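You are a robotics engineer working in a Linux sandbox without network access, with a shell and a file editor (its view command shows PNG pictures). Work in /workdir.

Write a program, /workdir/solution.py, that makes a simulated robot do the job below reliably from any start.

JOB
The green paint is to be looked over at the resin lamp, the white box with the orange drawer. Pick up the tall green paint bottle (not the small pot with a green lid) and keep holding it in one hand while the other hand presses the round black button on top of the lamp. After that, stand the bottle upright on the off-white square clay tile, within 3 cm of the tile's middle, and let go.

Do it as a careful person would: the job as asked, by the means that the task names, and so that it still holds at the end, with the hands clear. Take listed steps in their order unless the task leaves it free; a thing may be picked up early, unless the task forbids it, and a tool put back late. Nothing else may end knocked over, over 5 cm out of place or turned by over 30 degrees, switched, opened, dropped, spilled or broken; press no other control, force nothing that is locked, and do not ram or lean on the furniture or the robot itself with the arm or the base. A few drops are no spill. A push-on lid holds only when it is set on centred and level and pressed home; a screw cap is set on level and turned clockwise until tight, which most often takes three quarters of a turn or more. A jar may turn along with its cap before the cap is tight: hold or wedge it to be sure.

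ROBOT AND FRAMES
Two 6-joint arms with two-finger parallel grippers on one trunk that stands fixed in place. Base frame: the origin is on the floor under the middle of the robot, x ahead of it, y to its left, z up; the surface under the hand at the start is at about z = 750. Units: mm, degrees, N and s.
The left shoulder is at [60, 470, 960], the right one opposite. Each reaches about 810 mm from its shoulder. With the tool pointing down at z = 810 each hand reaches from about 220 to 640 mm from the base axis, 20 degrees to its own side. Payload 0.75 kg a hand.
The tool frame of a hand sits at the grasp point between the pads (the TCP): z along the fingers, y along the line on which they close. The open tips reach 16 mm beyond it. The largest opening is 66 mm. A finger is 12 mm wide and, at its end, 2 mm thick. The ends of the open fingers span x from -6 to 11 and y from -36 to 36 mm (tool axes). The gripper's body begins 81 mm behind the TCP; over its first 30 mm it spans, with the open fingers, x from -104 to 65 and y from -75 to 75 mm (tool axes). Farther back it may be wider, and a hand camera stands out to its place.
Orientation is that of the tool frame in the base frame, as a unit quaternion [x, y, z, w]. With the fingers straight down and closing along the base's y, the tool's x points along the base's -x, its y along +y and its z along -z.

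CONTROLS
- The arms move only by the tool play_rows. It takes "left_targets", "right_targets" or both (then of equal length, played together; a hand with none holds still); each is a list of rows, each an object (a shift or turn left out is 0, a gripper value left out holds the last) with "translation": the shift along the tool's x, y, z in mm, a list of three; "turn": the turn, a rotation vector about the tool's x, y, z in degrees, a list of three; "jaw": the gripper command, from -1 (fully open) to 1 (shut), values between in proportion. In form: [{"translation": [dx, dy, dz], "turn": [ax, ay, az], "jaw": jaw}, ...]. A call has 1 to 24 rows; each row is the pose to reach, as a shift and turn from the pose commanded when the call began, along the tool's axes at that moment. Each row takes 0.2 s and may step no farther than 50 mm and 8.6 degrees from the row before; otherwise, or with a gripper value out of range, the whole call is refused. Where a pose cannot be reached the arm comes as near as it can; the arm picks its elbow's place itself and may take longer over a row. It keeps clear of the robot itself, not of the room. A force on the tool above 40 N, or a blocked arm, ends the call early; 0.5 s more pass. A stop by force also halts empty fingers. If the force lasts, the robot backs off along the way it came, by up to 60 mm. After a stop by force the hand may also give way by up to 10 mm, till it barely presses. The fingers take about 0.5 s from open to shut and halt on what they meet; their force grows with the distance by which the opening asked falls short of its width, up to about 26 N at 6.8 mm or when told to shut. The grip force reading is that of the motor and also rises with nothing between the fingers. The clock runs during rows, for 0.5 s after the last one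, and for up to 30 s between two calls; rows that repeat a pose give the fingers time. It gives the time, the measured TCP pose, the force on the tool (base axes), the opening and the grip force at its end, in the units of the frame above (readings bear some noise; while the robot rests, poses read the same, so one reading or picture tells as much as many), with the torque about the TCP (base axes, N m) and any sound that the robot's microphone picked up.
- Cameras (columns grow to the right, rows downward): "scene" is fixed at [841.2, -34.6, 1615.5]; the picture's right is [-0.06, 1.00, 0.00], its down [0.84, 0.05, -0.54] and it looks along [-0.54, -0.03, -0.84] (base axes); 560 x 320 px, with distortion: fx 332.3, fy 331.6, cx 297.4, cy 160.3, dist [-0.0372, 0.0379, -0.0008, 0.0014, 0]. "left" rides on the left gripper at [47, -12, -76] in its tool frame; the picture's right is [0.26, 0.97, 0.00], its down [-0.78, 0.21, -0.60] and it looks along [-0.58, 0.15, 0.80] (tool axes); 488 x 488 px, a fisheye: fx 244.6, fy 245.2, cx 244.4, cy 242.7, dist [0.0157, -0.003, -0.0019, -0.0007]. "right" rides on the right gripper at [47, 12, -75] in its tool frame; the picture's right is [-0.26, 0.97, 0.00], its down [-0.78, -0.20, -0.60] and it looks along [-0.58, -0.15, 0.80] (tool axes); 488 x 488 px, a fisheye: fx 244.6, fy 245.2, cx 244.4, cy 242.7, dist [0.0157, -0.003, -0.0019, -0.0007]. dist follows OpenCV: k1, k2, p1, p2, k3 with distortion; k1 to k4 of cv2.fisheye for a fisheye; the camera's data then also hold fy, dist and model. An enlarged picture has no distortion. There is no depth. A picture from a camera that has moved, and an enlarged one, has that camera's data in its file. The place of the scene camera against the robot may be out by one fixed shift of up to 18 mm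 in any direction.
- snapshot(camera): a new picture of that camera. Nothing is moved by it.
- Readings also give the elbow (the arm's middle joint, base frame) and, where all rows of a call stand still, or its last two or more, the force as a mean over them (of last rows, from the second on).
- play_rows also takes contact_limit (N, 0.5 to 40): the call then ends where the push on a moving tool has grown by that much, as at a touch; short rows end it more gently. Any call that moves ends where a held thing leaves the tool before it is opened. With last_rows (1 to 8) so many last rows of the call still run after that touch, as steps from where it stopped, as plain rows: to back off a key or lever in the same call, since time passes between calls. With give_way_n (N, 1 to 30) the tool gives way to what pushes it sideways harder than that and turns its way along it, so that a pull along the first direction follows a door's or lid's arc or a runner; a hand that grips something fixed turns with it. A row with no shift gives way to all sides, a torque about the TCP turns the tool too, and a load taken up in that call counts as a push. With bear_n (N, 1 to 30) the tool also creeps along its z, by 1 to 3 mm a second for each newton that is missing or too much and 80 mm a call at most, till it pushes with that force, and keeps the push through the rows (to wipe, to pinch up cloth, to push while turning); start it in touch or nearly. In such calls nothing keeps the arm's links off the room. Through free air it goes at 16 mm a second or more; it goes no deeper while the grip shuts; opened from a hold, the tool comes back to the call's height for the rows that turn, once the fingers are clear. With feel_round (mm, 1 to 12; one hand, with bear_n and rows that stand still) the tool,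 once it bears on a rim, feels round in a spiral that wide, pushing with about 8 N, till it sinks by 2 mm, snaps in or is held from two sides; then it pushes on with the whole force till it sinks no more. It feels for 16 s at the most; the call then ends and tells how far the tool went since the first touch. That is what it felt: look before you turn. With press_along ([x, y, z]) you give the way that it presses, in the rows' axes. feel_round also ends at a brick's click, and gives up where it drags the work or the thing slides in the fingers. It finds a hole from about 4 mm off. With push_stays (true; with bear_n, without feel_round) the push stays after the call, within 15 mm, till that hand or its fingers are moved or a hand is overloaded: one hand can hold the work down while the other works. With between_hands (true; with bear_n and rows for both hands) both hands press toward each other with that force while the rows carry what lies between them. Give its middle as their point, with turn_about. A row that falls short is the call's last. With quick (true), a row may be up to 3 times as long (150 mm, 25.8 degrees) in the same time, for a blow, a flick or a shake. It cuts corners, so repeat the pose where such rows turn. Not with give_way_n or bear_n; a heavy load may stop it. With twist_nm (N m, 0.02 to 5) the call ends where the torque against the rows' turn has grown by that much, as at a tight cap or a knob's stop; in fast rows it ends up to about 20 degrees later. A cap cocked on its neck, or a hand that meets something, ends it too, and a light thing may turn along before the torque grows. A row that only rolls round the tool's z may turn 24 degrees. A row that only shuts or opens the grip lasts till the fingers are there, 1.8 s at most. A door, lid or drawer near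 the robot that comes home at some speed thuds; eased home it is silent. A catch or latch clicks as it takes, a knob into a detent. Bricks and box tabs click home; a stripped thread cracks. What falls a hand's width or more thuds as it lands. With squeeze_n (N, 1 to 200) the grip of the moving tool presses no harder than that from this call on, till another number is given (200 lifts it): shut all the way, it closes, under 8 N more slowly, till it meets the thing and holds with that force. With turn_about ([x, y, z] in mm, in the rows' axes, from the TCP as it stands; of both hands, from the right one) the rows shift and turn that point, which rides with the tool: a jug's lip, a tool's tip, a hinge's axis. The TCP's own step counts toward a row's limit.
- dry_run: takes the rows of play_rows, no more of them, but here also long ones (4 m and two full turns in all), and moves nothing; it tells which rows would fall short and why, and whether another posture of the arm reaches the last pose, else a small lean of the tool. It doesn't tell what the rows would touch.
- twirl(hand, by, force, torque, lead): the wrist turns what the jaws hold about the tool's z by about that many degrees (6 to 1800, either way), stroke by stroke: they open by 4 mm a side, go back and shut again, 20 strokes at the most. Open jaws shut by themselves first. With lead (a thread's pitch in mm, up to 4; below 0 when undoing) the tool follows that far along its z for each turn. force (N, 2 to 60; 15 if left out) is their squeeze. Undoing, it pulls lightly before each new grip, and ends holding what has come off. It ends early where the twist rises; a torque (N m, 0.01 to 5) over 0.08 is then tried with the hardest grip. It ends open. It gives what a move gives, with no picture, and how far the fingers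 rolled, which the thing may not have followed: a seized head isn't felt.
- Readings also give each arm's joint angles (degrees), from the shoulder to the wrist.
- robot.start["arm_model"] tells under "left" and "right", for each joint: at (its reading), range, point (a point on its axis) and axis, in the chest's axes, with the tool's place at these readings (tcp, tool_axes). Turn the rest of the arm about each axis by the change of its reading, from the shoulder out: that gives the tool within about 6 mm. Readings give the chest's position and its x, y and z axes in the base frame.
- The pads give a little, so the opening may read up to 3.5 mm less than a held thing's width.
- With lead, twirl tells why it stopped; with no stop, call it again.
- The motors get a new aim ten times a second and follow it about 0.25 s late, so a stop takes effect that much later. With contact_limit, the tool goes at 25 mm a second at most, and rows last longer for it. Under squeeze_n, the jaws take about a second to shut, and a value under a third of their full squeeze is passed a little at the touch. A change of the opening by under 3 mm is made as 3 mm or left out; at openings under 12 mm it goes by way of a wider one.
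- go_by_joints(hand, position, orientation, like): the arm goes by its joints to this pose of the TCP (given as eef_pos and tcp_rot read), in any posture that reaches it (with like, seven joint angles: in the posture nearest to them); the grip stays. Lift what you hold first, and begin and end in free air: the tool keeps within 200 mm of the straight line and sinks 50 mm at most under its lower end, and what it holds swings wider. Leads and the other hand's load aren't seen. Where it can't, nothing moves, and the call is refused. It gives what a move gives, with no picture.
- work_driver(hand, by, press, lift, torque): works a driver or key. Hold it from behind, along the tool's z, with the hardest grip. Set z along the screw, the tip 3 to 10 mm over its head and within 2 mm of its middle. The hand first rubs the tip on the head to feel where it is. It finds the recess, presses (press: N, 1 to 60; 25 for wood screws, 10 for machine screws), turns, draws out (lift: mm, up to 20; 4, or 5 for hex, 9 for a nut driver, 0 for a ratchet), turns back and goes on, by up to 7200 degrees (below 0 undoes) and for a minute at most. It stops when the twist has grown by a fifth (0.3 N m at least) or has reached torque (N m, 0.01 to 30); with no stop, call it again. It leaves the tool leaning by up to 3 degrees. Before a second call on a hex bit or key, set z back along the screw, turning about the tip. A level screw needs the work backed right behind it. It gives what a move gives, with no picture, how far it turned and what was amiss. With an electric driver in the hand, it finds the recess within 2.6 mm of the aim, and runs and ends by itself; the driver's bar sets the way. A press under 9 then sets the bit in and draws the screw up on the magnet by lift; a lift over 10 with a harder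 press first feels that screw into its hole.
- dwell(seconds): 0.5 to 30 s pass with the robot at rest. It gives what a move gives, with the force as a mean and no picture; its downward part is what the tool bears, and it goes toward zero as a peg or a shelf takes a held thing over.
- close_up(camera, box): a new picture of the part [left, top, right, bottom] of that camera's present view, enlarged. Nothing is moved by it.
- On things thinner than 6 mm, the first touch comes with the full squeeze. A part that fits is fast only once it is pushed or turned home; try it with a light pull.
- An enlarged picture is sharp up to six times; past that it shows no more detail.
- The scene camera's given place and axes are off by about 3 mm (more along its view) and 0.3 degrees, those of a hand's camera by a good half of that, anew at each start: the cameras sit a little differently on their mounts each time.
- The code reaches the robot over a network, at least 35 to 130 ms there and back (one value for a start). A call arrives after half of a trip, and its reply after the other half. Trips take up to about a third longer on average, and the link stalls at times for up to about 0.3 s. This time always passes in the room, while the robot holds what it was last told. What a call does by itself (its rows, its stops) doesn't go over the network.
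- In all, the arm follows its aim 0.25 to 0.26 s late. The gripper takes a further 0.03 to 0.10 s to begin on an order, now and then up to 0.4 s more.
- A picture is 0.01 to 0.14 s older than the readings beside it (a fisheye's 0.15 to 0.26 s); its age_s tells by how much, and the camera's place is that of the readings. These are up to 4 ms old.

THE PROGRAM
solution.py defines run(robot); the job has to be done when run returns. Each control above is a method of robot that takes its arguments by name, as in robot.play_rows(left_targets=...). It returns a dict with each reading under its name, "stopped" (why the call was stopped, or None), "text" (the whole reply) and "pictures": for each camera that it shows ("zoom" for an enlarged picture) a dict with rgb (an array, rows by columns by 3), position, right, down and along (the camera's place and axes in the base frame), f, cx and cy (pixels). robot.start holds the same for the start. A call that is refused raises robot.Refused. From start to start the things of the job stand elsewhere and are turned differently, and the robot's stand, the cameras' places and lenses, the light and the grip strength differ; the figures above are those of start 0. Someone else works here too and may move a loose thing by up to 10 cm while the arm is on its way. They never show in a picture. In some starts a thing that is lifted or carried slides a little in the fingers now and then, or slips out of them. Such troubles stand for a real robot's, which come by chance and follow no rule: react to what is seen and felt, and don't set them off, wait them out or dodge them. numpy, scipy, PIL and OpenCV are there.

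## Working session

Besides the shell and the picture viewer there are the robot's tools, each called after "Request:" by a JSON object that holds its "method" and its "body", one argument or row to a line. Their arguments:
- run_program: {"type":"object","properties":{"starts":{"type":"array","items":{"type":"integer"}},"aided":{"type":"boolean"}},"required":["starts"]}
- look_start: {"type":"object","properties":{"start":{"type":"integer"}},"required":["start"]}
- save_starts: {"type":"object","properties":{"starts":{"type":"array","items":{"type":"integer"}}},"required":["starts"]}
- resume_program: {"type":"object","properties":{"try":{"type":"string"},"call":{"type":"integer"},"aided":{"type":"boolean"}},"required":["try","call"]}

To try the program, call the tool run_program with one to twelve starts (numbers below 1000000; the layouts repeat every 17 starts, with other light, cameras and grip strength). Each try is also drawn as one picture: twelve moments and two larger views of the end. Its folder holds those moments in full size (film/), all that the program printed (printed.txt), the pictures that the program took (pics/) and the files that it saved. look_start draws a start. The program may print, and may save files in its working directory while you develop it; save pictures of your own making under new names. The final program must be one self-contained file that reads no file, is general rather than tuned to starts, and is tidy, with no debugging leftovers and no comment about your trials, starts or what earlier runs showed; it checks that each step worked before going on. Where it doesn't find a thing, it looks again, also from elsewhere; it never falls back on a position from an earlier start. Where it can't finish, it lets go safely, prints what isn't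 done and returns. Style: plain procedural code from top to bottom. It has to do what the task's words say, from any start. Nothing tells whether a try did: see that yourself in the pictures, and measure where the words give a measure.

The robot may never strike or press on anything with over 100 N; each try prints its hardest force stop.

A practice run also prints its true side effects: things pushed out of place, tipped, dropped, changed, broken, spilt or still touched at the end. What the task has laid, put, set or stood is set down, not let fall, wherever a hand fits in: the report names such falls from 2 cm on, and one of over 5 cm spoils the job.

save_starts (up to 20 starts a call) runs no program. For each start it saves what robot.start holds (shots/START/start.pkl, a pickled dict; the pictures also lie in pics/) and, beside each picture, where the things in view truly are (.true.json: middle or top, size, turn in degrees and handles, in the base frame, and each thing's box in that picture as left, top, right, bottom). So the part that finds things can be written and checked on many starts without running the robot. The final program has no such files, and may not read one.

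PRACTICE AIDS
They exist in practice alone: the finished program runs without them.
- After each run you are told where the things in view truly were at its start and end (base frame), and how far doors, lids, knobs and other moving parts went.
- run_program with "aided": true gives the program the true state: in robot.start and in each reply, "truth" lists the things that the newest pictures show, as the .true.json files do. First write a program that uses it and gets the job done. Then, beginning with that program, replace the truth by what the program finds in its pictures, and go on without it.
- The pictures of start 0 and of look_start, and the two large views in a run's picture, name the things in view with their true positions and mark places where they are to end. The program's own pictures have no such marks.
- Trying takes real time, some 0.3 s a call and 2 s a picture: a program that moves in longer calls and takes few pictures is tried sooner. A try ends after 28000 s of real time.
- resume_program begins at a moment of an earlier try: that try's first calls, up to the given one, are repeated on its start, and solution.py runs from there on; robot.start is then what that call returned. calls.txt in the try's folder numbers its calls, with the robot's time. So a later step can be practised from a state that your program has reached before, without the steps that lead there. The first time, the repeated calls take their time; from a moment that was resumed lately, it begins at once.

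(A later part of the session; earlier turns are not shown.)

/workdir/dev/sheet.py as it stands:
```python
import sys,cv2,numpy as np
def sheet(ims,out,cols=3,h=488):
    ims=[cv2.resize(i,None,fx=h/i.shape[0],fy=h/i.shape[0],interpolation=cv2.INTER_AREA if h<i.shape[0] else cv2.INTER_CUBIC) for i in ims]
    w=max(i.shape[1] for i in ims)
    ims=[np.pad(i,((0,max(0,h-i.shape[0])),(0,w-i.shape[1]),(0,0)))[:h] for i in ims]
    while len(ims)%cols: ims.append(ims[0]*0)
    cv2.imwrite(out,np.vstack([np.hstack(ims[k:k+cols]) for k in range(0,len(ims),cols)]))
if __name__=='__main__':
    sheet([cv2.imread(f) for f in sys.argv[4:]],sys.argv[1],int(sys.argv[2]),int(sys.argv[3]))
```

Request:
{"method": "run_program", "body": {
  "starts": [2,101,102,103,104,105,106,107,108,109,110,111]
}}

```text
start 2: the program ran to its end; ended at 168 s after 133 calls; force stops 0; side effects: none; picture: runs/034_start2/film.png
truly, at the start (base frame, mm): acrylic paint bottle middle [267.0, -155.0, 799.0], turned -82.0 degrees; resin lamp button middle [685.0, -180.0, 843.0], slid to -0.0 (shut 0.0, open 2.0); dry clay tile middle [236.0, -72.0, 754.0], turned 167.0 degrees; lid middle [267.0, -155.0, 846.0], turned -82.0 degrees; clay disc middle [511.0, 21.0, 754.0], turned -90.0 degrees; clay disc middle [510.0, 91.0, 754.0], turned -90.0 degrees; rinsing cup middle [575.0, -28.0, 788.0], turned -90.0 degrees; yellow clay ball middle [616.0, 50.0, 763.0]; pink polymer clay slab middle [510.0, -270.0, 754.0], turned -84.0 degrees; clay roller crank middle [616.0, -493.0, 874.0], turned to 0.0 degrees (shut 0.0, open 360.0); green paint pot lid middle [699.0, 69.0, 779.0], turned -90.0 degrees; back roller middle [644.0, -445.0, 855.0], turned to 0.0 degrees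 (shut 0.0, open 360.0); green paint pot middle [699.0, 69.0, 765.0], turned -90.0 degrees; red paint pot lid middle [688.0, 192.0, 779.0], turned -90.0 degrees; resin pot lid middle [722.0, 9.0, 779.0], turned -90.0 degrees; resin lamp drawer middle [683.0, -130.0, 774.0], slid to 0.0 (shut 0.0, open 100.0)
truly, at the end (base frame, mm): acrylic paint bottle middle [238.0, -80.0, 807.0], turned -156.0 degrees; resin lamp button middle [685.0, -180.0, 843.0], slid to -0.0 (shut 0.0, open 2.0); dry clay tile middle [236.0, -72.0, 754.0], turned 167.0 degrees; lid middle [238.0, -80.0, 854.0], turned -156.0 degrees; clay disc middle [511.0, 21.0, 754.0], turned -90.0 degrees; clay disc middle [510.0, 91.0, 754.0], turned -90.0 degrees; rinsing cup middle [575.0, -28.0, 788.0], turned -90.0 degrees; clay roller crank middle [616.0, -493.0, 874.0], turned to 0.0 degrees (shut 0.0, open 360.0); back roller middle [644.0, -445.0, 855.0], turned to 0.0 degrees (shut 0.0, open 360.0); yellow clay ball middle [616.0, 50.0, 763.0]; pink polymer clay slab middle [510.0, -270.0, 754.0], turned -84.0 degrees
truly, parts that move: resin lamp button slides from 0 (shut) to 2 (open) mm: -0 at the start, -0 to 1.5 on the way, -0 at the end; clay roller crank turns from 0 (shut) to 360 (open) degrees: 0 at the start, 0 to 0 on the way, 0 at the end; back roller turns from 0 (shut) to 360 (open) degrees: 0 at the start, 0 to 0 on the way, 0 at the end; resin lamp drawer slides from 0 (shut) to 100 (open) mm: 0 at the start, 0 to 0 on the way, 0 at the end; pink booklet cover turns from 0 (shut) to 178 (open) degrees: -0 at the start, -0 to -0 on the way, -0 at the end
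Done.

start 101: the program ran to its end; ended at 177 s after 129 calls; force stops 0; side effects: none; picture: runs/034_start101/film.png
truly, at the start (base frame, mm): acrylic paint bottle middle [347.0, -117.0, 799.0], turned 148.0 degrees; resin lamp button middle [685.0, -130.0, 843.0], slid to -0.0 (shut 0.0, open 2.0); dry clay tile middle [420.0, 81.0, 754.0], turned -66.0 degrees; lid middle [347.0, -117.0, 846.0], turned 148.0 degrees; clay disc middle [511.0, 70.0, 754.0], turned -90.0 degrees; clay disc middle [510.0, 140.0, 754.0], turned -90.0 degrees; rinsing cup middle [575.0, 22.0, 788.0], turned -90.0 degrees; pink polymer clay slab middle [510.0, -220.0, 754.0], turned -84.0 degrees; yellow clay ball middle [616.0, 100.0, 763.0]
truly, at the end (base frame, mm): acrylic paint bottle middle [420.0, 76.0, 807.0], turned -54.0 degrees; resin lamp button middle [685.0, -130.0, 843.0], slid to -0.0 (shut 0.0, open 2.0); dry clay tile middle [420.0, 81.0, 754.0], turned -66.0 degrees; lid middle [420.0, 75.0, 854.0], turned -54.0 degrees; clay disc middle [510.0, 140.0, 754.0], turned -90.0 degrees; clay disc middle [511.0, 70.0, 754.0], turned -90.0 degrees; rinsing cup middle [575.0, 22.0, 788.0], turned -90.0 degrees; yellow clay ball middle [616.0, 100.0, 763.0]; clay roller crank middle [616.0, -443.0, 874.0], turned to 0.0 degrees (shut 0.0, open 360.0); red paint pot lid middle [688.0, 242.0, 779.0], turned -90.0 degrees; green paint pot lid middle [699.0, 119.0, 779.0], turned -90.0 degrees; red paint pot middle [688.0, 242.0, 765.0], turned -90.0 degrees; back roller middle [644.0, -395.0, 855.0], turned to 0.0 degrees (shut 0.0, open 360.0); ribbed modelling tool middle [562.0, 423.0, 754.0], turned -160.0 degrees; green paint pot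 middle [699.0, 119.0, 765.0], turned -90.0 degrees; blue paint pot lid middle [728.0, 188.0, 779.0], turned -90.0 degrees
truly, parts that move: resin lamp button slides from 0 (shut) to 2 (open) mm: -0 at the start, -0 to 1.5 on the way, -0 at the end; clay roller crank turns from 0 (shut) to 360 (open) degrees: 0 at the start, 0 to 0 on the way, 0 at the end; back roller turns from 0 (shut) to 360 (open) degrees: 0 at the start, 0 to 0 on the way, 0 at the end; resin lamp drawer slides from 0 (shut) to 100 (open) mm: 0 at the start, 0 to 0 on the way, 0 at the end; pink booklet cover turns from 0 (shut) to 178 (open) degrees: -0 at the start, -0 to -0 on the way, -0 at the end
Done.

start 102: the program ran to its end; ended at 166 s after 125 calls; force stops 0; side effects: none; picture: runs/034_start102/film.png
truly, at the start (base frame, mm): acrylic paint bottle middle [287.0, -163.0, 799.0], turned -135.0 degrees; resin lamp button middle [685.0, -130.0, 843.0], slid to -0.0 (shut 0.0, open 2.0); dry clay tile middle [395.0, 61.0, 754.0], turned -158.0 degrees; lid middle [287.0, -163.0, 846.0], turned -135.0 degrees; clay disc middle [511.0, 71.0, 754.0], turned -90.0 degrees; clay disc middle [510.0, 141.0, 754.0], turned -90.0 degrees; rinsing cup middle [575.0, 22.0, 788.0], turned -90.0 degrees; yellow clay ball middle [616.0, 100.0, 763.0]; pink polymer clay slab middle [510.0, -220.0, 754.0], turned -84.0 degrees; green paint pot lid middle [699.0, 119.0, 779.0], turned -90.0 degrees; resin lamp drawer middle [683.0, -80.0, 774.0], slid to 0.0 (shut 0.0, open 100.0); green paint pot middle [699.0, 119.0, 765.0], turned -90.0 degrees; resin pot lid middle [722.0, 59.0, 779.0], turned -90.0 degrees; resin pot middle [722.0, 59.0, 765.0], turned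 -90.0 degrees; resin lamp middle [720.0, -80.0, 795.0], turned -90.0 degrees; red paint pot lid middle [688.0, 242.0, 779.0], turned -90.0 degrees
truly, at the end (base frame, mm): acrylic paint bottle middle [399.0, 56.0, 807.0], turned -55.0 degrees; resin lamp button middle [685.0, -130.0, 843.0], slid to -0.0 (shut 0.0, open 2.0); dry clay tile middle [395.0, 61.0, 754.0], turned -158.0 degrees; lid middle [400.0, 56.0, 854.0], turned -55.0 degrees; clay disc middle [510.0, 141.0, 754.0], turned -90.0 degrees; clay disc middle [511.0, 71.0, 754.0], turned -90.0 degrees; rinsing cup middle [575.0, 22.0, 788.0], turned -90.0 degrees; yellow clay ball middle [616.0, 100.0, 763.0]; clay roller crank middle [616.0, -443.0, 874.0], turned to 0.0 degrees (shut 0.0, open 360.0); back roller middle [644.0, -395.0, 855.0], turned to 0.0 degrees (shut 0.0, open 360.0); green paint pot lid middle [699.0, 119.0, 779.0], turned -90.0 degrees; red paint pot lid middle [688.0, 242.0, 779.0], turned -90.0 degrees; green paint pot middle [699.0, 119.0, 765.0], turned -90.0 degrees; red paint pot middle [688.0, 242.0, 765.0], turned -90.0 degrees; ribbed modelling tool middle [562.0, 424.0, 754.0], turned -160.0 degrees; blue paint pot lid middle [728.0, 188.0, 779.0], turned -90.0 degrees
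truly, parts that move: resin lamp button slides from 0 (shut) to 2 (open) mm: -0 at the start, -0 to 1.5 on the way, -0 at the end; resin lamp drawer slides from 0 (shut) to 100 (open) mm: 0 at the start, 0 to 0 on the way, 0 at the end; clay roller crank turns from 0 (shut) to 360 (open) degrees: 0 at the start, 0 to 0 on the way, 0 at the end; back roller turns from 0 (shut) to 360 (open) degrees: 0 at the start, 0 to 0 on the way, 0 at the end; pink booklet cover turns from 0 (shut) to 178 (open) degrees: -0 at the start, -0 to -0 on the way, -0 at the end
Done.

start 103: the program ran to its end; ended at 304 s after 234 calls; force stops 1, the hardest at 40 N; side effects: none; picture: runs/034_start103/film.png
truly, at the start (base frame, mm): acrylic paint bottle middle [287.0, -180.0, 799.0], turned 161.0 degrees; resin lamp button middle [685.0, -180.0, 843.0], slid to -0.0 (shut 0.0, open 2.0); dry clay tile middle [405.0, 31.0, 754.0], turned 52.0 degrees; lid middle [287.0, -180.0, 846.0], turned 161.0 degrees; clay disc middle [511.0, 20.0, 754.0], turned -90.0 degrees; clay disc middle [510.0, 90.0, 754.0], turned -90.0 degrees; rinsing cup middle [575.0, -28.0, 788.0], turned -90.0 degrees; pink polymer clay slab middle [510.0, -270.0, 754.0], turned -84.0 degrees; clay roller crank middle [616.0, -493.0, 874.0], turned to 0.0 degrees (shut 0.0, open 360.0); yellow clay ball middle [616.0, 50.0, 763.0]
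truly, at the end (base frame, mm): acrylic paint bottle middle [408.0, 27.0, 807.0], turned -179.0 degrees; resin lamp button middle [685.0, -180.0, 843.0], slid to -0.0 (shut 0.0, open 2.0); dry clay tile middle [405.0, 31.0, 754.0], turned 53.0 degrees; lid middle [408.0, 27.0, 854.0], turned -179.0 degrees; clay disc middle [510.0, 90.0, 754.0], turned -90.0 degrees; clay disc middle [511.0, 20.0, 754.0], turned -90.0 degrees; rinsing cup middle [575.0, -28.0, 788.0], turned -90.0 degrees; yellow clay ball middle [616.0, 50.0, 763.0]; clay roller crank middle [616.0, -493.0, 874.0], turned to 0.0 degrees (shut 0.0, open 360.0); ribbed modelling tool middle [562.0, 373.0, 754.0], turned -160.0 degrees; red paint pot lid middle [688.0, 192.0, 779.0], turned -90.0 degrees; red paint pot middle [688.0, 192.0, 765.0], turned -90.0 degrees; back roller middle [644.0, -445.0, 855.0], turned to 0.0 degrees (shut 0.0, open 360.0); green paint pot lid middle [699.0, 69.0, 779.0], turned -90.0 degrees; green paint pot middle [699.0, 69.0, 765.0], turned -90.0 degrees; pink polymer clay slab middle [510.0, -270.0, 754.0], turned -84.0 degrees
truly, parts that move: resin lamp button slides from 0 (shut) to 2 (open) mm: -0 at the start, -0 to 1.5 on the way, -0 at the end; clay roller crank turns from 0 (shut) to 360 (open) degrees: 0 at the start, 0 to 0 on the way, 0 at the end; back roller turns from 0 (shut) to 360 (open) degrees: 0 at the start, 0 to 0 on the way, 0 at the end; resin lamp drawer slides from 0 (shut) to 100 (open) mm: 0 at the start, 0 to 0 on the way, 0 at the end; pink booklet cover turns from 0 (shut) to 178 (open) degrees: -0 at the start, -0 to -0 on the way, -0 at the end
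pick_up>pick_up>set_jaw r 57.5 [ 243.5 -152.7  765.2] lag [0 STOP stopped in row 1 (right hand): the force on the tool passed its limit at 40 N (the reading
pick_up>pick_up>move r 113.4 [ 235.2 -159.2  827.4] lag [0.  STOP stopped in row 19 (right hand): the held thing left the tool; the commanded pose is now th
pick_up>pick_up>move l 192.5 [358.3 -79.7 810.2] lag [0. 0.  STOP stopped in row 16 (left hand): the held thing left the tool; the commanded pose is now the
pick_up>pick_up>move l 212.4 [357.5 -82.3 809.4] lag [0. 0.  STOP stopped in row 16 (left hand): the held thing left the tool; the commanded pose is now the
Done.

start 104: the program ran to its end; ended at 191 s after 159 calls; force stops 0; side effects: none; picture: runs/034_start104/film.png
truly, at the start (base frame, mm): acrylic paint bottle middle [267.0, -155.0, 799.0], turned -82.0 degrees; resin lamp button middle [685.0, -180.0, 843.0], slid to -0.0 (shut 0.0, open 2.0); dry clay tile middle [236.0, -72.0, 754.0], turned 167.0 degrees; lid middle [267.0, -155.0, 846.0], turned -82.0 degrees; clay roller crank middle [616.0, -493.0, 874.0], turned to 0.0 degrees (shut 0.0, open 360.0); clay disc middle [511.0, 20.0, 754.0], turned -90.0 degrees; pink polymer clay slab middle [510.0, -270.0, 754.0], turned -84.0 degrees; clay disc middle [510.0, 90.0, 754.0], turned -90.0 degrees; rinsing cup middle [575.0, -28.0, 788.0], turned -90.0 degrees; sponge middle [635.0, -265.0, 766.0]; yellow clay ball middle [616.0, 50.0, 763.0]
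truly, at the end (base frame, mm): acrylic paint bottle middle [238.0, -77.0, 807.0], turned -22.0 degrees; resin lamp button middle [685.0, -180.0, 843.0], slid to -0.0 (shut 0.0, open 2.0); dry clay tile middle [237.0, -71.0, 754.0], turned 167.0 degrees; lid middle [239.0, -77.0, 854.0], turned -22.0 degrees; clay disc middle [511.0, 20.0, 754.0], turned -90.0 degrees; clay disc middle [510.0, 90.0, 754.0], turned -90.0 degrees; rinsing cup middle [575.0, -28.0, 788.0], turned -90.0 degrees; clay roller crank middle [616.0, -493.0, 874.0], turned to 0.0 degrees (shut 0.0, open 360.0); yellow clay ball middle [616.0, 50.0, 763.0]; pink polymer clay slab middle [510.0, -270.0, 754.0], turned -84.0 degrees; green paint pot lid middle [699.0, 69.0, 779.0], turned -90.0 degrees
truly, parts that move: resin lamp button slides from 0 (shut) to 2 (open) mm: -0 at the start, -0 to 1.5 on the way, -0 at the end; clay roller crank turns from 0 (shut) to 360 (open) degrees: 0 at the start, 0 to 0 on the way, 0 at the end; resin lamp drawer slides from 0 (shut) to 100 (open) mm: 0 at the start, 0 to 0 on the way, 0 at the end; back roller turns from 0 (shut) to 360 (open) degrees: 0 at the start, 0 to 0 on the way, 0 at the end; pink booklet cover turns from 0 (shut) to 178 (open) degrees: -0 at the start, -0 to -0 on the way, -0 at the end
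Done.

start 105: the program ran to its end; ended at 190 s after 162 calls; force stops 0; side effects: stock2 green tipped; stock2 green was dropped, not set down; picture: runs/034_start105/film.png
truly, at the start (base frame, mm): acrylic paint bottle middle [376.0, -130.0, 799.0], turned 0.0 degrees; resin lamp button middle [685.0, -130.0, 843.0], slid to -0.0 (shut 0.0, open 2.0); dry clay tile middle [394.0, 61.0, 754.0], turned -36.0 degrees; lid middle [376.0, -130.0, 846.0], turned 0.0 degrees; clay disc middle [511.0, 71.0, 754.0], turned -90.0 degrees; pink polymer clay slab middle [510.0, -220.0, 754.0], turned -84.0 degrees; clay disc middle [510.0, 141.0, 754.0], turned -90.0 degrees; rinsing cup middle [575.0, 22.0, 788.0], turned -90.0 degrees; yellow clay ball middle [616.0, 100.0, 763.0]; clay roller crank middle [616.0, -443.0, 874.0], turned to 0.0 degrees (shut 0.0, open 360.0); sponge middle [635.0, -215.0, 766.0]; back roller middle [644.0, -395.0, 855.0], turned to 0.0 degrees (shut 0.0, open 360.0); green paint pot lid middle [699.0, 119.0, 779.0], turned -90.0 degrees; resin lamp drawer middle [683.0, -80.0, 774.0], slid to 0.0 (shut 0.0, open 100.0); green paint pot middle [699.0, 119.0, 765.0], turned -90.0 degrees; resin pot lid middle [722.0, 59.0, 779.0], turned -90.0 degrees
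truly, at the end (base frame, mm): acrylic paint bottle middle [398.0, -170.0, 767.0], turned 52.0 degrees; resin lamp button middle [685.0, -130.0, 843.0], slid to -0.0 (shut 0.0, open 2.0); dry clay tile middle [394.0, 61.0, 754.0], turned -36.0 degrees; clay roller crank middle [616.0, -443.0, 874.0], turned to 0.0 degrees (shut 0.0, open 360.0); back roller middle [644.0, -395.0, 855.0], turned to 0.0 degrees (shut 0.0, open 360.0); lid middle [435.0, -199.0, 767.0], turned 52.0 degrees; ribbed modelling tool middle [562.0, 424.0, 754.0], turned -160.0 degrees; pink polymer clay slab middle [510.0, -220.0, 754.0], turned -84.0 degrees; pink booklet cover middle [587.0, 540.0, 753.0], turned to -0.0 degrees (shut 0.0, open 178.0); pink booklet middle [587.0, 541.0, 751.0], turned -98.0 degrees
truly, parts that move: resin lamp button slides from 0 (shut) to 2 (open) mm: -0 at the start, -0 to -0 on the way, -0 at the end; clay roller crank turns from 0 (shut) to 360 (open) degrees: 0 at the start, 0 to 0 on the way, 0 at the end; back roller turns from 0 (shut) to 360 (open) degrees: 0 at the start, 0 to 0 on the way, 0 at the end; resin lamp drawer slides from 0 (shut) to 100 (open) mm: 0 at the start, 0 to 0 on the way, 0 at the end; pink booklet cover turns from 0 (shut) to 178 (open) degrees: -0 at the start, -0 to -0 on the way, -0 at the end
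Gave up: the bottle could not be picked up
 
Not done: pressing the button with the bottle in hand; stand

start 106: the program ran to its end; ended at 224 s after 171 calls; force stops 0; side effects: none; picture: runs/034_start106/film.png
truly, at the start (base frame, mm): acrylic paint bottle middle [355.0, -69.0, 799.0], turned -1.0 degrees; resin lamp button middle [685.0, -130.0, 843.0], slid to -0.0 (shut 0.0, open 2.0); dry clay tile middle [408.0, 52.0, 754.0], turned 50.0 degrees; lid middle [355.0, -69.0, 846.0], turned -1.0 degrees; clay disc middle [511.0, 71.0, 754.0], turned -90.0 degrees; clay disc middle [510.0, 141.0, 754.0], turned -90.0 degrees; rinsing cup middle [575.0, 22.0, 788.0], turned -90.0 degrees; clay roller crank middle [616.0, -443.0, 874.0], turned to 0.0 degrees (shut 0.0, open 360.0); pink polymer clay slab middle [510.0, -220.0, 754.0], turned -84.0 degrees; yellow clay ball middle [616.0, 100.0, 763.0]; sponge middle [635.0, -215.0, 766.0]; green paint pot lid middle [699.0, 119.0, 779.0], turned -90.0 degrees; green paint pot middle [699.0, 119.0, 765.0], turned -90.0 degrees; red paint pot lid middle [688.0, 242.0, 779.0], turned -90.0 degrees; resin pot lid middle [722.0, 59.0, 779.0], turned -90.0 degrees; resin lamp drawer middle [683.0, -80.0, 774.0], slid to 0.0 (shut 0.0, open 100.0)
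truly, at the end (base frame, mm): acrylic paint bottle middle [410.0, 44.0, 807.0], turned -60.0 degrees; resin lamp button middle [685.0, -130.0, 843.0], slid to -0.0 (shut 0.0, open 2.0); dry clay tile middle [408.0, 52.0, 754.0], turned 50.0 degrees; lid middle [410.0, 44.0, 854.0], turned -60.0 degrees; clay disc middle [510.0, 141.0, 754.0], turned -90.0 degrees; clay disc middle [511.0, 71.0, 754.0], turned -90.0 degrees; rinsing cup middle [575.0, 22.0, 788.0], turned -90.0 degrees; yellow clay ball middle [616.0, 100.0, 763.0]; clay roller crank middle [616.0, -443.0, 874.0], turned to 0.0 degrees (shut 0.0, open 360.0); green paint pot lid middle [699.0, 119.0, 779.0], turned -90.0 degrees; red paint pot lid middle [688.0, 242.0, 779.0], turned -90.0 degrees; green paint pot middle [699.0, 119.0, 765.0], turned -90.0 degrees; red paint pot middle [688.0, 242.0, 765.0], turned -90.0 degrees; resin pot lid middle [722.0, 59.0, 779.0], turned -90.0 degrees; blue paint pot lid middle [728.0, 188.0, 779.0], turned -90.0 degrees; ribbed modelling tool middle [562.0, 424.0, 754.0], turned -160.0 degrees
truly, parts that move: resin lamp button slides from 0 (shut) to 2 (open) mm: -0 at the start, -0 to 1.5 on the way, -0 at the end; clay roller crank turns from 0 (shut) to 360 (open) degrees: 0 at the start, 0 to 0 on the way, 0 at the end; resin lamp drawer slides from 0 (shut) to 100 (open) mm: 0 at the start, 0 to 0 on the way, 0 at the end; pink booklet cover turns from 0 (shut) to 178 (open) degrees: -0 at the start, -0 to -0 on the way, -0 at the end
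Done.

start 107: the program ran to its end; ended at 233 s after 272 calls; force stops 0; side effects: stock2 green tipped; picture: runs/034_start107/film.png
truly, at the start (base frame, mm): acrylic paint bottle middle [366.0, 28.0, 799.0], turned 67.0 degrees; resin lamp button middle [635.0, -80.0, 843.0], slid to -0.0 (shut 0.0, open 2.0); dry clay tile middle [266.0, -49.0, 754.0], turned -144.0 degrees; lid middle [366.0, 28.0, 846.0], turned 67.0 degrees; clay disc middle [460.0, 190.0, 754.0], turned -90.0 degrees; clay disc middle [461.0, 120.0, 754.0], turned -90.0 degrees; rinsing cup middle [525.0, 72.0, 788.0], turned -90.0 degrees; yellow clay ball middle [566.0, 150.0, 763.0]; green paint pot lid middle [649.0, 169.0, 779.0], turned -90.0 degrees; red paint pot lid middle [638.0, 292.0, 779.0], turned -90.0 degrees; green paint pot middle [649.0, 169.0, 765.0], turned -90.0 degrees; red paint pot middle [638.0, 292.0, 765.0], turned -90.0 degrees; resin pot lid middle [672.0, 109.0, 779.0], turned -90.0 degrees; blue paint pot lid middle [678.0, 238.0, 779.0], turned -90.0 degrees; resin pot middle [672.0, 109.0, 765.0], turned -90.0 degrees; blue paint pot middle [678.0, 238.0, 765.0], turned -90.0 degrees
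truly, at the end (base frame, mm): acrylic paint bottle middle [295.0, 22.0, 767.0], turned 92.0 degrees; resin lamp button middle [635.0, -80.0, 843.0], slid to -0.0 (shut 0.0, open 2.0); dry clay tile middle [191.0, -48.0, 754.0], turned -136.0 degrees; lid middle [248.0, 21.0, 767.0], turned 92.0 degrees; clay roller crank middle [566.0, -393.0, 874.0], turned to 0.0 degrees (shut 0.0, open 360.0); clay disc middle [461.0, 120.0, 754.0], turned -90.0 degrees; back roller middle [594.0, -345.0, 855.0], turned to 0.0 degrees (shut 0.0, open 360.0); rinsing cup middle [525.0, 72.0, 788.0], turned -90.0 degrees; clay disc middle [460.0, 190.0, 754.0], turned -90.0 degrees; pink polymer clay slab middle [460.0, -170.0, 754.0], turned -84.0 degrees; yellow clay ball middle [566.0, 150.0, 763.0]; sponge middle [585.0, -165.0, 766.0]
truly, parts that move: resin lamp button slides from 0 (shut) to 2 (open) mm: -0 at the start, -0 to -0 on the way, -0 at the end; clay roller crank turns from 0 (shut) to 360 (open) degrees: 0 at the start, 0 to 0 on the way, 0 at the end; back roller turns from 0 (shut) to 360 (open) degrees: 0 at the start, 0 to 0 on the way, 0 at the end; resin lamp drawer slides from 0 (shut) to 100 (open) mm: 0 at the start, 0 to 0 on the way, 0 at the end
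Gave up: the bottle could not be picked up
 
Not done: pressing the button with the bottle in hand; stand

start 108: the program ran to its end; ended at 171 s after 134 calls; force stops 0; side effects: none; picture: runs/034_start108/film.png
truly, at the start (base frame, mm): acrylic paint bottle middle [361.0, -162.0, 799.0], turned -8.0 degrees; resin lamp button middle [635.0, -130.0, 843.0], slid to -0.0 (shut 0.0, open 2.0); dry clay tile middle [279.0, -69.0, 754.0], turned -128.0 degrees; lid middle [361.0, -162.0, 846.0], turned -8.0 degrees; clay roller crank middle [566.0, -443.0, 874.0], turned to 0.0 degrees (shut 0.0, open 360.0); clay disc middle [461.0, 71.0, 754.0], turned -90.0 degrees; rinsing cup middle [525.0, 22.0, 788.0], turned -90.0 degrees; back roller middle [594.0, -395.0, 855.0], turned to 0.0 degrees (shut 0.0, open 360.0); clay disc middle [460.0, 141.0, 754.0], turned -90.0 degrees; pink polymer clay slab middle [460.0, -220.0, 754.0], turned -84.0 degrees; yellow clay ball middle [566.0, 100.0, 763.0]; sponge middle [585.0, -215.0, 766.0]; resin lamp drawer middle [633.0, -80.0, 774.0], slid to 0.0 (shut 0.0, open 100.0); resin lamp middle [670.0, -80.0, 795.0], turned -90.0 degrees; green paint pot lid middle [649.0, 119.0, 779.0], turned -90.0 degrees; resin pot lid middle [672.0, 59.0, 779.0], turned -90.0 degrees
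truly, at the end (base frame, mm): acrylic paint bottle middle [279.0, -75.0, 807.0], turned -171.0 degrees; resin lamp button middle [635.0, -130.0, 843.0], slid to -0.0 (shut 0.0, open 2.0); dry clay tile middle [279.0, -69.0, 754.0], turned -128.0 degrees; lid middle [279.0, -75.0, 854.0], turned -171.0 degrees; clay disc middle [461.0, 71.0, 754.0], turned -90.0 degrees; clay disc middle [460.0, 141.0, 754.0], turned -90.0 degrees; clay roller crank middle [566.0, -443.0, 874.0], turned to 0.0 degrees (shut 0.0, open 360.0); rinsing cup middle [525.0, 22.0, 788.0], turned -90.0 degrees; yellow clay ball middle [566.0, 100.0, 763.0]; pink polymer clay slab middle [460.0, -220.0, 754.0], turned -84.0 degrees; green paint pot lid middle [649.0, 119.0, 779.0], turned -90.0 degrees; resin lamp drawer middle [633.0, -80.0, 774.0], slid to 0.0 (shut 0.0, open 100.0); green paint pot middle [649.0, 119.0, 765.0], turned -90.0 degrees; resin pot lid middle [672.0, 59.0, 779.0], turned -90.0 degrees; resin pot middle [672.0, 59.0, 765.0], turned -90.0 degrees; red paint pot lid middle [638.0, 242.0, 779.0], turned -90.0 degrees
truly, parts that move: resin lamp button slides from 0 (shut) to 2 (open) mm: -0 at the start, -0 to 1.5 on the way, -0 at the end; clay roller crank turns from 0 (shut) to 360 (open) degrees: 0 at the start, 0 to 0 on the way, 0 at the end; back roller turns from 0 (shut) to 360 (open) degrees: 0 at the start, 0 to 0 on the way, 0 at the end; resin lamp drawer slides from 0 (shut) to 100 (open) mm: 0 at the start, 0 to 0 on the way, 0 at the end; pink booklet cover turns from 0 (shut) to 178 (open) degrees: -0 at the start, -0 to -0 on the way, -0 at the end
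Done.

start 109: the program ran to its end; ended at 108 s after 89 calls; force stops 0; side effects: none; picture: runs/034_start109/film.png
truly, at the start (base frame, mm): acrylic paint bottle middle [417.0, 25.0, 799.0], turned -4.0 degrees; resin lamp button middle [685.0, -130.0, 843.0], slid to -0.0 (shut 0.0, open 2.0); dry clay tile middle [309.0, 113.0, 754.0], turned 77.0 degrees; lid middle [417.0, 25.0, 846.0], turned -4.0 degrees; pink polymer clay slab middle [510.0, -220.0, 754.0], turned -84.0 degrees; clay disc middle [510.0, 140.0, 754.0], turned -90.0 degrees; clay disc middle [511.0, 70.0, 754.0], turned -90.0 degrees; rinsing cup middle [575.0, 22.0, 788.0], turned -90.0 degrees; sponge middle [635.0, -215.0, 766.0]; yellow clay ball middle [616.0, 100.0, 763.0]; resin lamp drawer middle [683.0, -80.0, 774.0], slid to 0.0 (shut 0.0, open 100.0); back roller middle [644.0, -395.0, 855.0], turned to 0.0 degrees (shut 0.0, open 360.0)
truly, at the end (base frame, mm): acrylic paint bottle middle [311.0, 109.0, 807.0], turned -6.0 degrees; resin lamp button middle [685.0, -130.0, 843.0], slid to -0.0 (shut 0.0, open 2.0); dry clay tile middle [309.0, 113.0, 754.0], turned 77.0 degrees; lid middle [311.0, 109.0, 854.0], turned -6.0 degrees; clay disc middle [510.0, 140.0, 754.0], turned -90.0 degrees; clay disc middle [511.0, 70.0, 754.0], turned -90.0 degrees; clay roller crank middle [616.0, -443.0, 874.0], turned to 0.0 degrees (shut 0.0, open 360.0); rinsing cup middle [575.0, 22.0, 788.0], turned -90.0 degrees; yellow clay ball middle [616.0, 100.0, 763.0]; ribbed modelling tool middle [562.0, 423.0, 754.0], turned -160.0 degrees; pink polymer clay slab middle [510.0, -220.0, 754.0], turned -84.0 degrees; red paint pot lid middle [688.0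, 242.0, 779.0], turned -90.0 degrees; red paint pot middle [688.0, 242.0, 765.0], turned -90.0 degrees; green paint pot lid middle [699.0, 119.0, 779.0], turned -90.0 degrees
truly, parts that move: resin lamp button slides from 0 (shut) to 2 (open) mm: -0 at the start, -0 to 1.5 on the way, -0 at the end; resin lamp drawer slides from 0 (shut) to 100 (open) mm: 0 at the start, 0 to 0 on the way, 0 at the end; back roller turns from 0 (shut) to 360 (open) degrees: 0 at the start, 0 to 0 on the way, 0 at the end; clay roller crank turns from 0 (shut) to 360 (open) degrees: 0 at the start, 0 to 0 on the way, 0 at the end
Done.

start 110: the program ran to its end; ended at 130 s after 95 calls; force stops 0; side effects: none; picture: runs/034_start110/film.png
truly, at the start (base frame, mm): acrylic paint bottle middle [311.0, -121.0, 799.0], turned -22.0 degrees; resin lamp button middle [685.0, -180.0, 843.0], slid to -0.0 (shut 0.0, open 2.0); dry clay tile middle [411.0, 10.0, 754.0], turned 38.0 degrees; lid middle [311.0, -121.0, 846.0], turned -22.0 degrees; pink polymer clay slab middle [510.0, -270.0, 754.0], turned -84.0 degrees; clay disc middle [511.0, 20.0, 754.0], turned -90.0 degrees; clay roller crank middle [616.0, -493.0, 874.0], turned to 0.0 degrees (shut 0.0, open 360.0); clay disc middle [510.0, 90.0, 754.0], turned -90.0 degrees; back roller middle [644.0, -445.0, 855.0], turned to 0.0 degrees (shut 0.0, open 360.0); sponge middle [635.0, -265.0, 766.0]; rinsing cup middle [575.0, -28.0, 788.0], turned -90.0 degrees; yellow clay ball middle [616.0, 50.0, 763.0]; resin lamp drawer middle [683.0, -130.0, 774.0], slid to 0.0 (shut 0.0, open 100.0)
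truly, at the end (base frame, mm): acrylic paint bottle middle [414.0, 7.0, 807.0], turned 47.0 degrees; resin lamp button middle [685.0, -180.0, 843.0], slid to -0.0 (shut 0.0, open 2.0); dry clay tile middle [411.0, 10.0, 754.0], turned 38.0 degrees; lid middle [415.0, 6.0, 854.0], turned 47.0 degrees; clay disc middle [510.0, 90.0, 754.0], turned -90.0 degrees; clay disc middle [511.0, 20.0, 754.0], turned -90.0 degrees; rinsing cup middle [575.0, -28.0, 788.0], turned -90.0 degrees; yellow clay ball middle [616.0, 50.0, 763.0]; clay roller crank middle [616.0, -493.0, 874.0], turned to 0.0 degrees (shut 0.0, open 360.0); red paint pot lid middle [688.0, 192.0, 779.0], turned -90.0 degrees; green paint pot lid middle [699.0, 69.0, 779.0], turned -90.0 degrees; red paint pot middle [688.0, 192.0, 765.0], turned -90.0 degrees; ribbed modelling tool middle [562.0, 373.0, 754.0], turned -160.0 degrees; green paint pot middle [699.0, 69.0, 765.0], turned -90.0 degrees; back roller middle [644.0, -445.0, 855.0], turned to 0.0 degrees (shut 0.0, open 360.0); blue paint pot lid middle [728.0, 138.0, 779.0], turned -90.0 degrees
truly, parts that move: resin lamp button slides from 0 (shut) to 2 (open) mm: -0 at the start, -0 to 1.5 on the way, -0 at the end; clay roller crank turns from 0 (shut) to 360 (open) degrees: 0 at the start, 0 to 0 on the way, 0 at the end; back roller turns from 0 (shut) to 360 (open) degrees: 0 at the start, 0 to 0 on the way, 0 at the end; resin lamp drawer slides from 0 (shut) to 100 (open) mm: 0 at the start, 0 to 0 on the way, 0 at the end
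Done.

start 111: the program ran to its end; ended at 181 s after 140 calls; force stops 0; side effects: stock2 green/cap was dropped, not set down; picture: runs/034_start111/film.png
truly, at the start (base frame, mm): acrylic paint bottle middle [306.0, -25.0, 799.0], turned 126.0 degrees; resin lamp button middle [685.0, -130.0, 843.0], slid to -0.0 (shut 0.0, open 2.0); dry clay tile middle [252.0, 74.0, 754.0], turned 63.0 degrees; lid middle [306.0, -25.0, 846.0], turned 126.0 degrees; pink polymer clay slab middle [510.0, -220.0, 754.0], turned -84.0 degrees; sponge middle [635.0, -215.0, 766.0]; rinsing cup middle [575.0, 22.0, 788.0], turned -90.0 degrees; back roller middle [644.0, -395.0, 855.0], turned to 0.0 degrees (shut 0.0, open 360.0); clay roller crank middle [616.0, -443.0, 874.0], turned to 0.0 degrees (shut 0.0, open 360.0); clay disc middle [511.0, 70.0, 754.0], turned -90.0 degrees; clay disc middle [510.0, 140.0, 754.0], turned -90.0 degrees; resin lamp drawer middle [683.0, -80.0, 774.0], slid to 0.0 (shut 0.0, open 100.0); resin lamp middle [720.0, -80.0, 795.0], turned -90.0 degrees; yellow clay ball middle [616.0, 100.0, 763.0]
truly, at the end (base frame, mm): acrylic paint bottle middle [253.0, 67.0, 807.0], turned 59.0 degrees; resin lamp button middle [685.0, -130.0, 843.0], slid to -0.0 (shut 0.0, open 2.0); dry clay tile middle [252.0, 74.0, 754.0], turned 63.0 degrees; lid middle [253.0, 67.0, 854.0], turned 59.0 degrees; clay disc middle [510.0, 140.0, 754.0], turned -90.0 degrees; clay disc middle [511.0, 70.0, 754.0], turned -90.0 degrees; clay roller crank middle [616.0, -443.0, 874.0], turned to 0.0 degrees (shut 0.0, open 360.0); rinsing cup middle [575.0, 22.0, 788.0], turned -90.0 degrees; back roller middle [644.0, -395.0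, 855.0], turned to 0.0 degrees (shut 0.0, open 360.0); yellow clay ball middle [616.0, 100.0, 763.0]; pink polymer clay slab middle [510.0, -220.0, 754.0], turned -84.0 degrees; ribbed modelling tool middle [562.0, 423.0, 754.0], turned -160.0 degrees; red paint pot lid middle [688.0, 242.0, 779.0], turned -90.0 degrees
truly, parts that move: resin lamp button slides from 0 (shut) to 2 (open) mm: -0 at the start, -0 to 1.5 on the way, -0 at the end; back roller turns from 0 (shut) to 360 (open) degrees: 0 at the start, 0 to 0 on the way, 0 at the end; clay roller crank turns from 0 (shut) to 360 (open) degrees: 0 at the start, 0 to 0 on the way, 0 at the end; resin lamp drawer slides from 0 (shut) to 100 (open) mm: 0 at the start, 0 to 0 on the way, 0 at the end; pink booklet cover turns from 0 (shut) to 178 (open) degrees: -0 at the start, -0 to -0 on the way, -0 at the end
Done.
```

View /workdir/runs/034_start107/film.png

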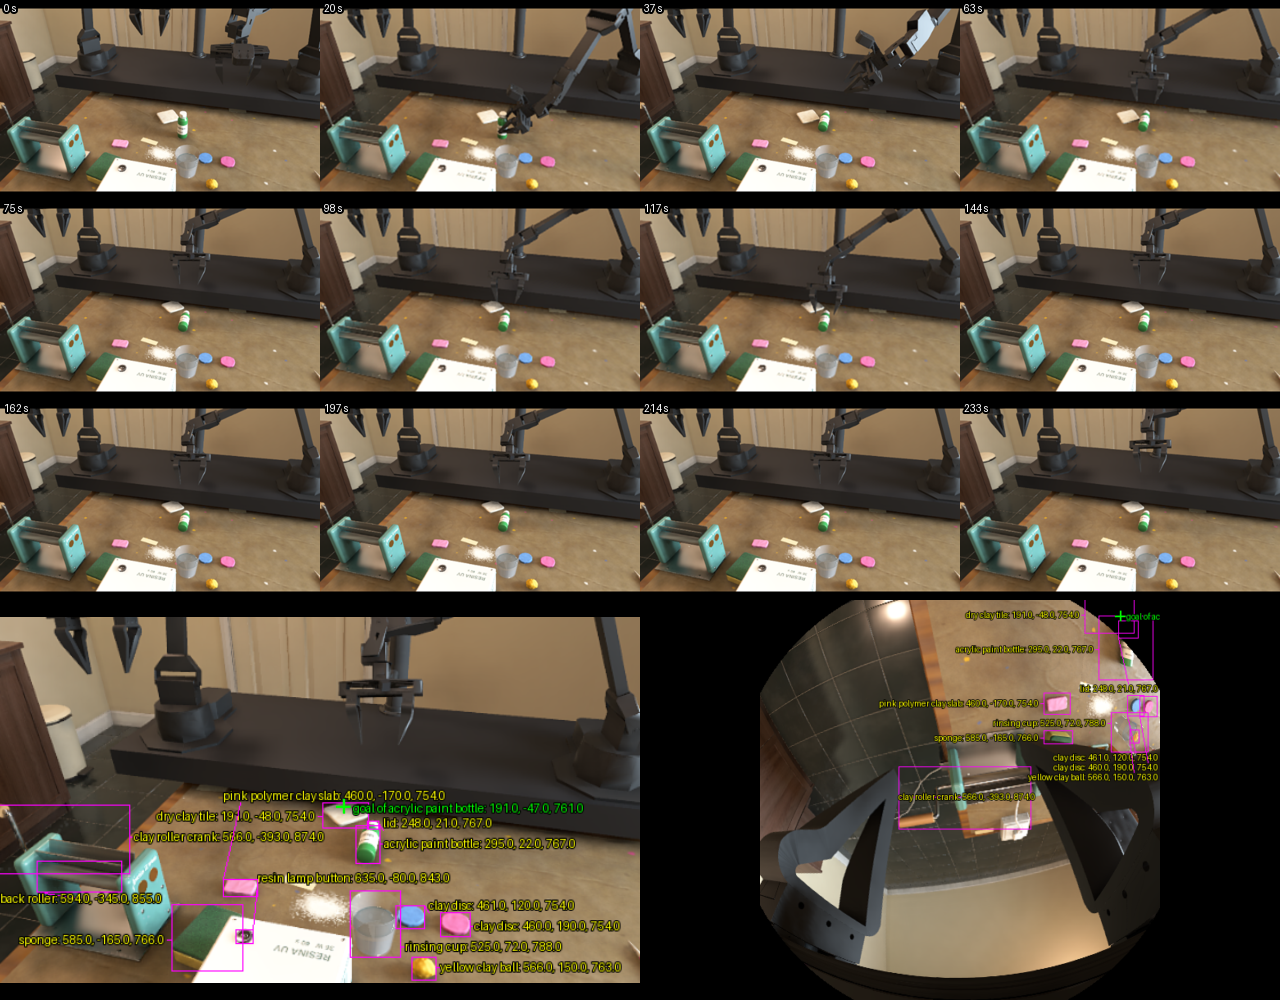

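```bash
cd /workdir && cat > dev/sh2.sh <<'EOF'
#!/bin/bash
sed -n '/DROPPED/,/press_button/p' /workdir/runs/$1/log.txt | grep -v "guess\|>park\|^park\|push_down\|>lower" | sed 's/take_bottle>//; s/pick_up>//g; s/np.float64//g; s/stand_on_tile>//; s/  */ /g; s/hand out of reach, approached as far as the arm can//; s/\(\.[0-9]\)[0-9]*/\1/g; s/F \[[^]]*\] w [0-9.]* //' | cut -c1-${4:-150} | sed -n ${2:-6},${3:-50}p
EOF
chmod +x dev/sh2.sh; ls -d runs/*start107; dev/sh2.sh 034_start107 6 32; echo; dev/sh2.sh 034_start105 6 30
```

```text
runs/013_start107
runs/034_start107
withdraw>move l 36.1 [354.1 103.7 964.5] lag [-0.8 1.5 6.9] J [ 38 5 116 65 34 -97] 
 close-up [334. 25.3 766.7] axis [-57.3 -1. ] 0.9 1.0 
take left {'left': (0.0), 'right': (0.0)}
set_jaw l 38.4 [353.8 104. 964.5] lag [-0.5 1.2 6.9] J [ 38 5 116 65 34 -97] 
by joints, in reach: True
travel><genexpr>>point_down l 40.6 [318.8 152.6 959.7] lag [ 1.2 -2.6 4.8] J [ 50 12 93 0 74 -96] 
travel>move l 43.2 [217.3 29.3 892.9] lag [ 0.7 -6. 5.3] J [ 82 25 91 -33 64 -81] 
close_in>nudge l 46.2 [248.2 10.2 832.3] lag [ 2.9 -5.1 5.3] J [ 79 35 88 -36 56 -83] 
 bottle [335.4 11.3 769.3] axis [-57.1 3. ] 0.8 1.0 tool [44.1 -2.1 98.1]
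close_in>nudge l 48.0 [269.1 11. 803.2] lag [ 5.9 -2.7 -0.9] J [ 76 38 88 -38 52 -83] left : row 5 (row 5: the arm would meet the robot's body; short 
 bottle [334.8 12.6 769.4] axis [-57.2 3.2] 0.8 1.0 tool [40. -3.8 62.1]
close_in>nudge l 48.9 [269.1 10.9 803.1] lag [0. 0. 0.] J [ 76 38 88 -38 52 -83] left : row 1 (row 1: the arm would meet the robot's body; short by 5.
 bottle [335. 12.7 769.4] axis [-57.1 3.2] 0.8 1.0 tool [40.1 -4.1 62.1]
close_in>nudge l 49.9 [269.2 10.8 803. ] lag [0. 0. 0.] J [ 76 38 88 -38 52 -83] left : row 1 (row 1: the arm would meet the robot's body; short by 6.
 bottle [334.9 12.8 769.4] axis [-57.1 3.2] 0.8 1.0 tool [40. -4.3 61.9]
close_in>nudge l 50.9 [269.2 10.7 803. ] lag [0. 0. 0.] J [ 76 38 88 -38 52 -83] left : row 1 (row 1: the arm would meet the robot's body; short by 5.
 bottle [335. 12.8 769.4] axis [-57.1 3.2] 0.8 1.0 tool [40.1 -4.3 62. ]
close_in>nudge l 51.8 [269.3 10.7 802.9] lag [0. 0. 0.] J [ 76 38 88 -38 52 -83] left : row 1 (row 1: the arm would meet the robot's body; short by 5.
 bottle [334.9 12.7 769.4] axis [-57.2 3.2] 0.8 1.0 tool [40. -4.3 61.8]
set_jaw l 53.2 [269.3 10.2 802.6] lag [0. 0.5 0.3] J [ 76 38 88 -38 51 -83] 
set_jaw l 54.4 [269.3 9.3 802.5] lag [0. 1.4 0.4] J [ 76 38 88 -38 51 -83] 
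withdraw>move l 57.0 [211.3 13.7 900.6] lag [-1.8 -3.8 20.9] J [ 83 27 87 -32 67 -87] 
 close-up [334. 25.2 766.7] axis [-57.3 -0.9] 0.9 1.0 
take left {'left': (0.0), 'right': (0.0)}
set_jaw l 59.2 [210.8 13.1 902. ] lag [-1.3 -3.2 19.5] J [ 83 27 86 -32 67 -87] 
travel>move l 60.5 [216.7 24.5 883.1] lag [ 1.4 -1.1 15.1] J [ 82 27 91 -34 63 -81] 
close_in>nudge l 63.2 [251.3 12.6 844.9] lag [ 1.1 -2.8 2. ] J [ 78 32 90 -35 55 -83] 

withdraw>move l 35.6 [357.1 -57.7 955.2] lag [ 0.8 1.6 14.9] J [ 53 26 88 61 27 -84] 
 close-up [ 422.8 -197.9 766.6] axis [-44. 36.7] 0.8 0.9 
take right {'left': (64.6), 'right': (0.0)}
set_jaw r 42.5 [ 350.1 -420.9 1087.2] lag [-0.1 0.9 2.8] J [ 9 -18 104 0 84 0] 
by joints, in reach: True
travel><genexpr>>point_down r 44.4 [ 319.7 -151.7 1082.2] lag [0.3 1.7 5. ] J [ 50 11 71 0 98 -75] 
travel>move r 46.7 [ 334.2 -124.1 898. ] lag [-0.5 0.5 0.3] J [ 64 26 89 -30 74 -65] 
by joints, in reach: True
travel><genexpr>>point_down r 50.6 [ 318.9 -150.2 931.1] lag [ 1.1 0.2 16.7] J [51 15 94 0 72 0] 
 close-up [ 422.4 -198.4 766.1] axis [-43.8 37. ] 0.8 0.9 
take right {'left': (64.4), 'right': (0.0)}
set_jaw r 56.0 [ 351.5 -420.4 1077.4] lag [-1.5 0.4 12.6] J [ 9 -17 104 0 84 0] 
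by joints, in reach: True
travel><genexpr>>point_down r 57.8 [ 319.8 -152.3 1072.4] lag [0.2 2.3 5. ] J [ 50 10 73 0 96 -75] 
travel>move r 60.2 [ 333.8 -123.4 896.7] lag [ 0. -0.1 1.5] J [ 64 26 89 -29 74 -64] 
by joints, in reach: True
travel><genexpr>>point_down r 64.2 [ 319.2 -150.2 930.8] lag [ 0.8 0.2 16.2] J [51 15 94 0 72 0] 
 close-up [ 422.8 -197.9 766.6] axis [-43.8 36.9] 0.8 0.9 
take right {'left': (64.2), 'right': (0.0)}
set_jaw r 69.6 [ 350.4 -418.8 1077.5] lag [-0.4 -1.2 12.5] J [ 10 -17 105 0 84 0] 
by joints, in reach: True
travel><genexpr>>point_down r 71.5 [ 319.8 -152.4 1071.9] lag [0.2 2.4 5.6] J [ 50 10 74 0 95 -75] 
travel>move r 73.8 [ 334.5 -123.4 897. ] lag [-0.4 0.2 1.3] J [ 64 26 89 -29 74 -64] 
by joints, in reach: True
travel><genexpr>>point_down r 77.8 [ 319. -150.3 930.5] lag [ 1. 0.3 16.4] J [51 15 94 0 72 0] 
```

```bash
cd /workdir && export OMP_NUM_THREADS=1 && sed -n '/DROPPED/,$p' runs/034_start105/log.txt | grep "guess\|close-up" | head -5; ls runs/034_start107/pics | grep scene | head -40 | tr '\n' ' '; echo; grep -n " l 5[0-9]\.\| l 6[0-9]\.\| l 7[0-9]\." runs/034_start107/log.txt | sed 's/F \[.*//' | cut -c1-90; grep snapshot runs/034_start107/calls.txt | sed -n 12,32p | tr '\n' ';'
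```

```text
    guess spot_bottle [ 422.9 -198.6  766.7] axis [-42.7  38.2] 0.78 0.99 
      close-up [ 422.8 -197.9  766.6] axis [-44.   36.7] 0.83 0.99 
    guess spot_bottle [ 359.1 -124.6  766.2] axis [ 44.  -36.6] 0.93 1.0 
    guess spot_bottle [ 422.7 -198.6  766.3] axis [-42.6  38.3] 0.78 1.0 
      close-up [ 422.4 -198.4  766.1] axis [-43.8  37. ] 0.83 0.99 
000_scene.json 000_scene.png 001_scene.json 001_scene.png 003_scene.json 003_scene.png 005_scene.json 005_scene.png 034_scene.json 034_scene.png 036_scene.json 036_scene.png 060_scene.json 060_scene.png 062_scene.json 062_scene.png 085_scene.json 085_scene.png 087_scene.json 087_scene.png 110_scene.json 110_scene.png 112_scene.json 112_scene.png 134_scene.json 134_scene.png 136_scene.json 136_scene.png 158_scene.json 158_scene.png 160_scene.json 160_scene.png 182_scene.json 182_scene.png 184_scene.json 184_scene.png 206_scene.json 206_scene.png 208_scene.json 208_scene.png 
45:pick_up>close_in>nudge l 50.9 [269.2  10.7 803. ] lag [0. 0. 0.] 
47:pick_up>close_in>nudge l 51.8 [269.3  10.7 802.9] lag [0. 0. 0.] 
49:pick_up>pick_up>set_jaw l 53.2 [269.3  10.2 802.6] lag [0.  0.5 0.3] 
50:pick_up>pick_up>set_jaw l 54.4 [269.3   9.3 802.5] lag [0.  1.4 0.4] 
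51:pick_up>withdraw>move l 57.0 [211.3  13.7 900.6] lag [-1.8 -3.8 20.9] 
55:pick_up>pick_up>set_jaw l 59.2 [210.8  13.1 902. ] lag [-1.3 -3.2 19.5] 
56:pick_up>travel>move l 60.5 [216.7  24.5 883.1] lag [ 1.4 -1.1 15.1] 
58:pick_up>close_in>nudge l 63.2 [251.3  12.6 844.9] lag [ 1.1 -2.8  2. ] 
60:pick_up>close_in>nudge l 65.2 [270.6  12.4 803.1] lag [ 2.4 -1.5 -2.9] 
62:pick_up>close_in>nudge l 66.2 [270.8  12.2 803.1] lag [0. 0. 0.] 
64:pick_up>close_in>nudge l 67.2 [270.9  12.  803.1] lag [0. 0. 0.] 
66:pick_up>close_in>nudge l 68.1 [271.1  11.7 802.7] lag [0. 0. 0.] 
68:pick_up>close_in>nudge l 69.1 [271.2  11.6 802.6] lag [0. 0. 0.] 
70:pick_up>pick_up>set_jaw l 70.5 [272.6  11.2 803.4] lag [-1.4  0.4 -0.8] 
71:pick_up>pick_up>set_jaw l 71.7 [272.6  11.4 803.1] lag [-1.4  0.2 -0.5] 
72:pick_up>withdraw>move l 74.3 [215.2  14.  901.7] lag [-2.7 -2.8 20.3] 
76:pick_up>pick_up>set_jaw l 76.7 [215.2  13.3 902.9] lag [-2.7 -2.1 19.1] 
77:pick_up>travel>move l 78.0 [218.7  23.8 883.7] lag [-0.7 -0.5 14.6] 
38 46.3 s snapshot;40 48.0 s snapshot;42 49.0 s snapshot;44 50.0 s snapshot;46 51.0 s snapshot;48 51.9 s snapshot;52 57.1 s snapshot;54 58.0 s snapshot;58 60.6 s snapshot;60 63.3 s snapshot;62 65.3 s snapshot;64 66.3 s snapshot;66 67.3 s snapshot;68 68.2 s snapshot;70 69.2 s snapshot;74 74.4 s snapshot;76 75.4 s snapshot;80 78.1 s snapshot;82 80.8 s snapshot;84 82.8 s snapshot;86 83.8 s snapshot;
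```

```bash
cd /workdir && ls runs/034_start107/pics/*_left.png | sed -n 7,24p | xargs -n1 basename | tr '\n' ' '; python3 dev/sheet.py /tmp/s.png 6 210 $(ls runs/034_start107/pics/*_left.png | sed -n 7,24p)
```

```text
042_left.png 044_left.png 046_left.png 049_left.png 051_left.png 053_left.png 055_left.png 066_left.png 069_left.png 071_left.png 073_left.png 075_left.png 077_left.png 080_left.png 091_left.png 094_left.png 096_left.png 098_left.png 
```

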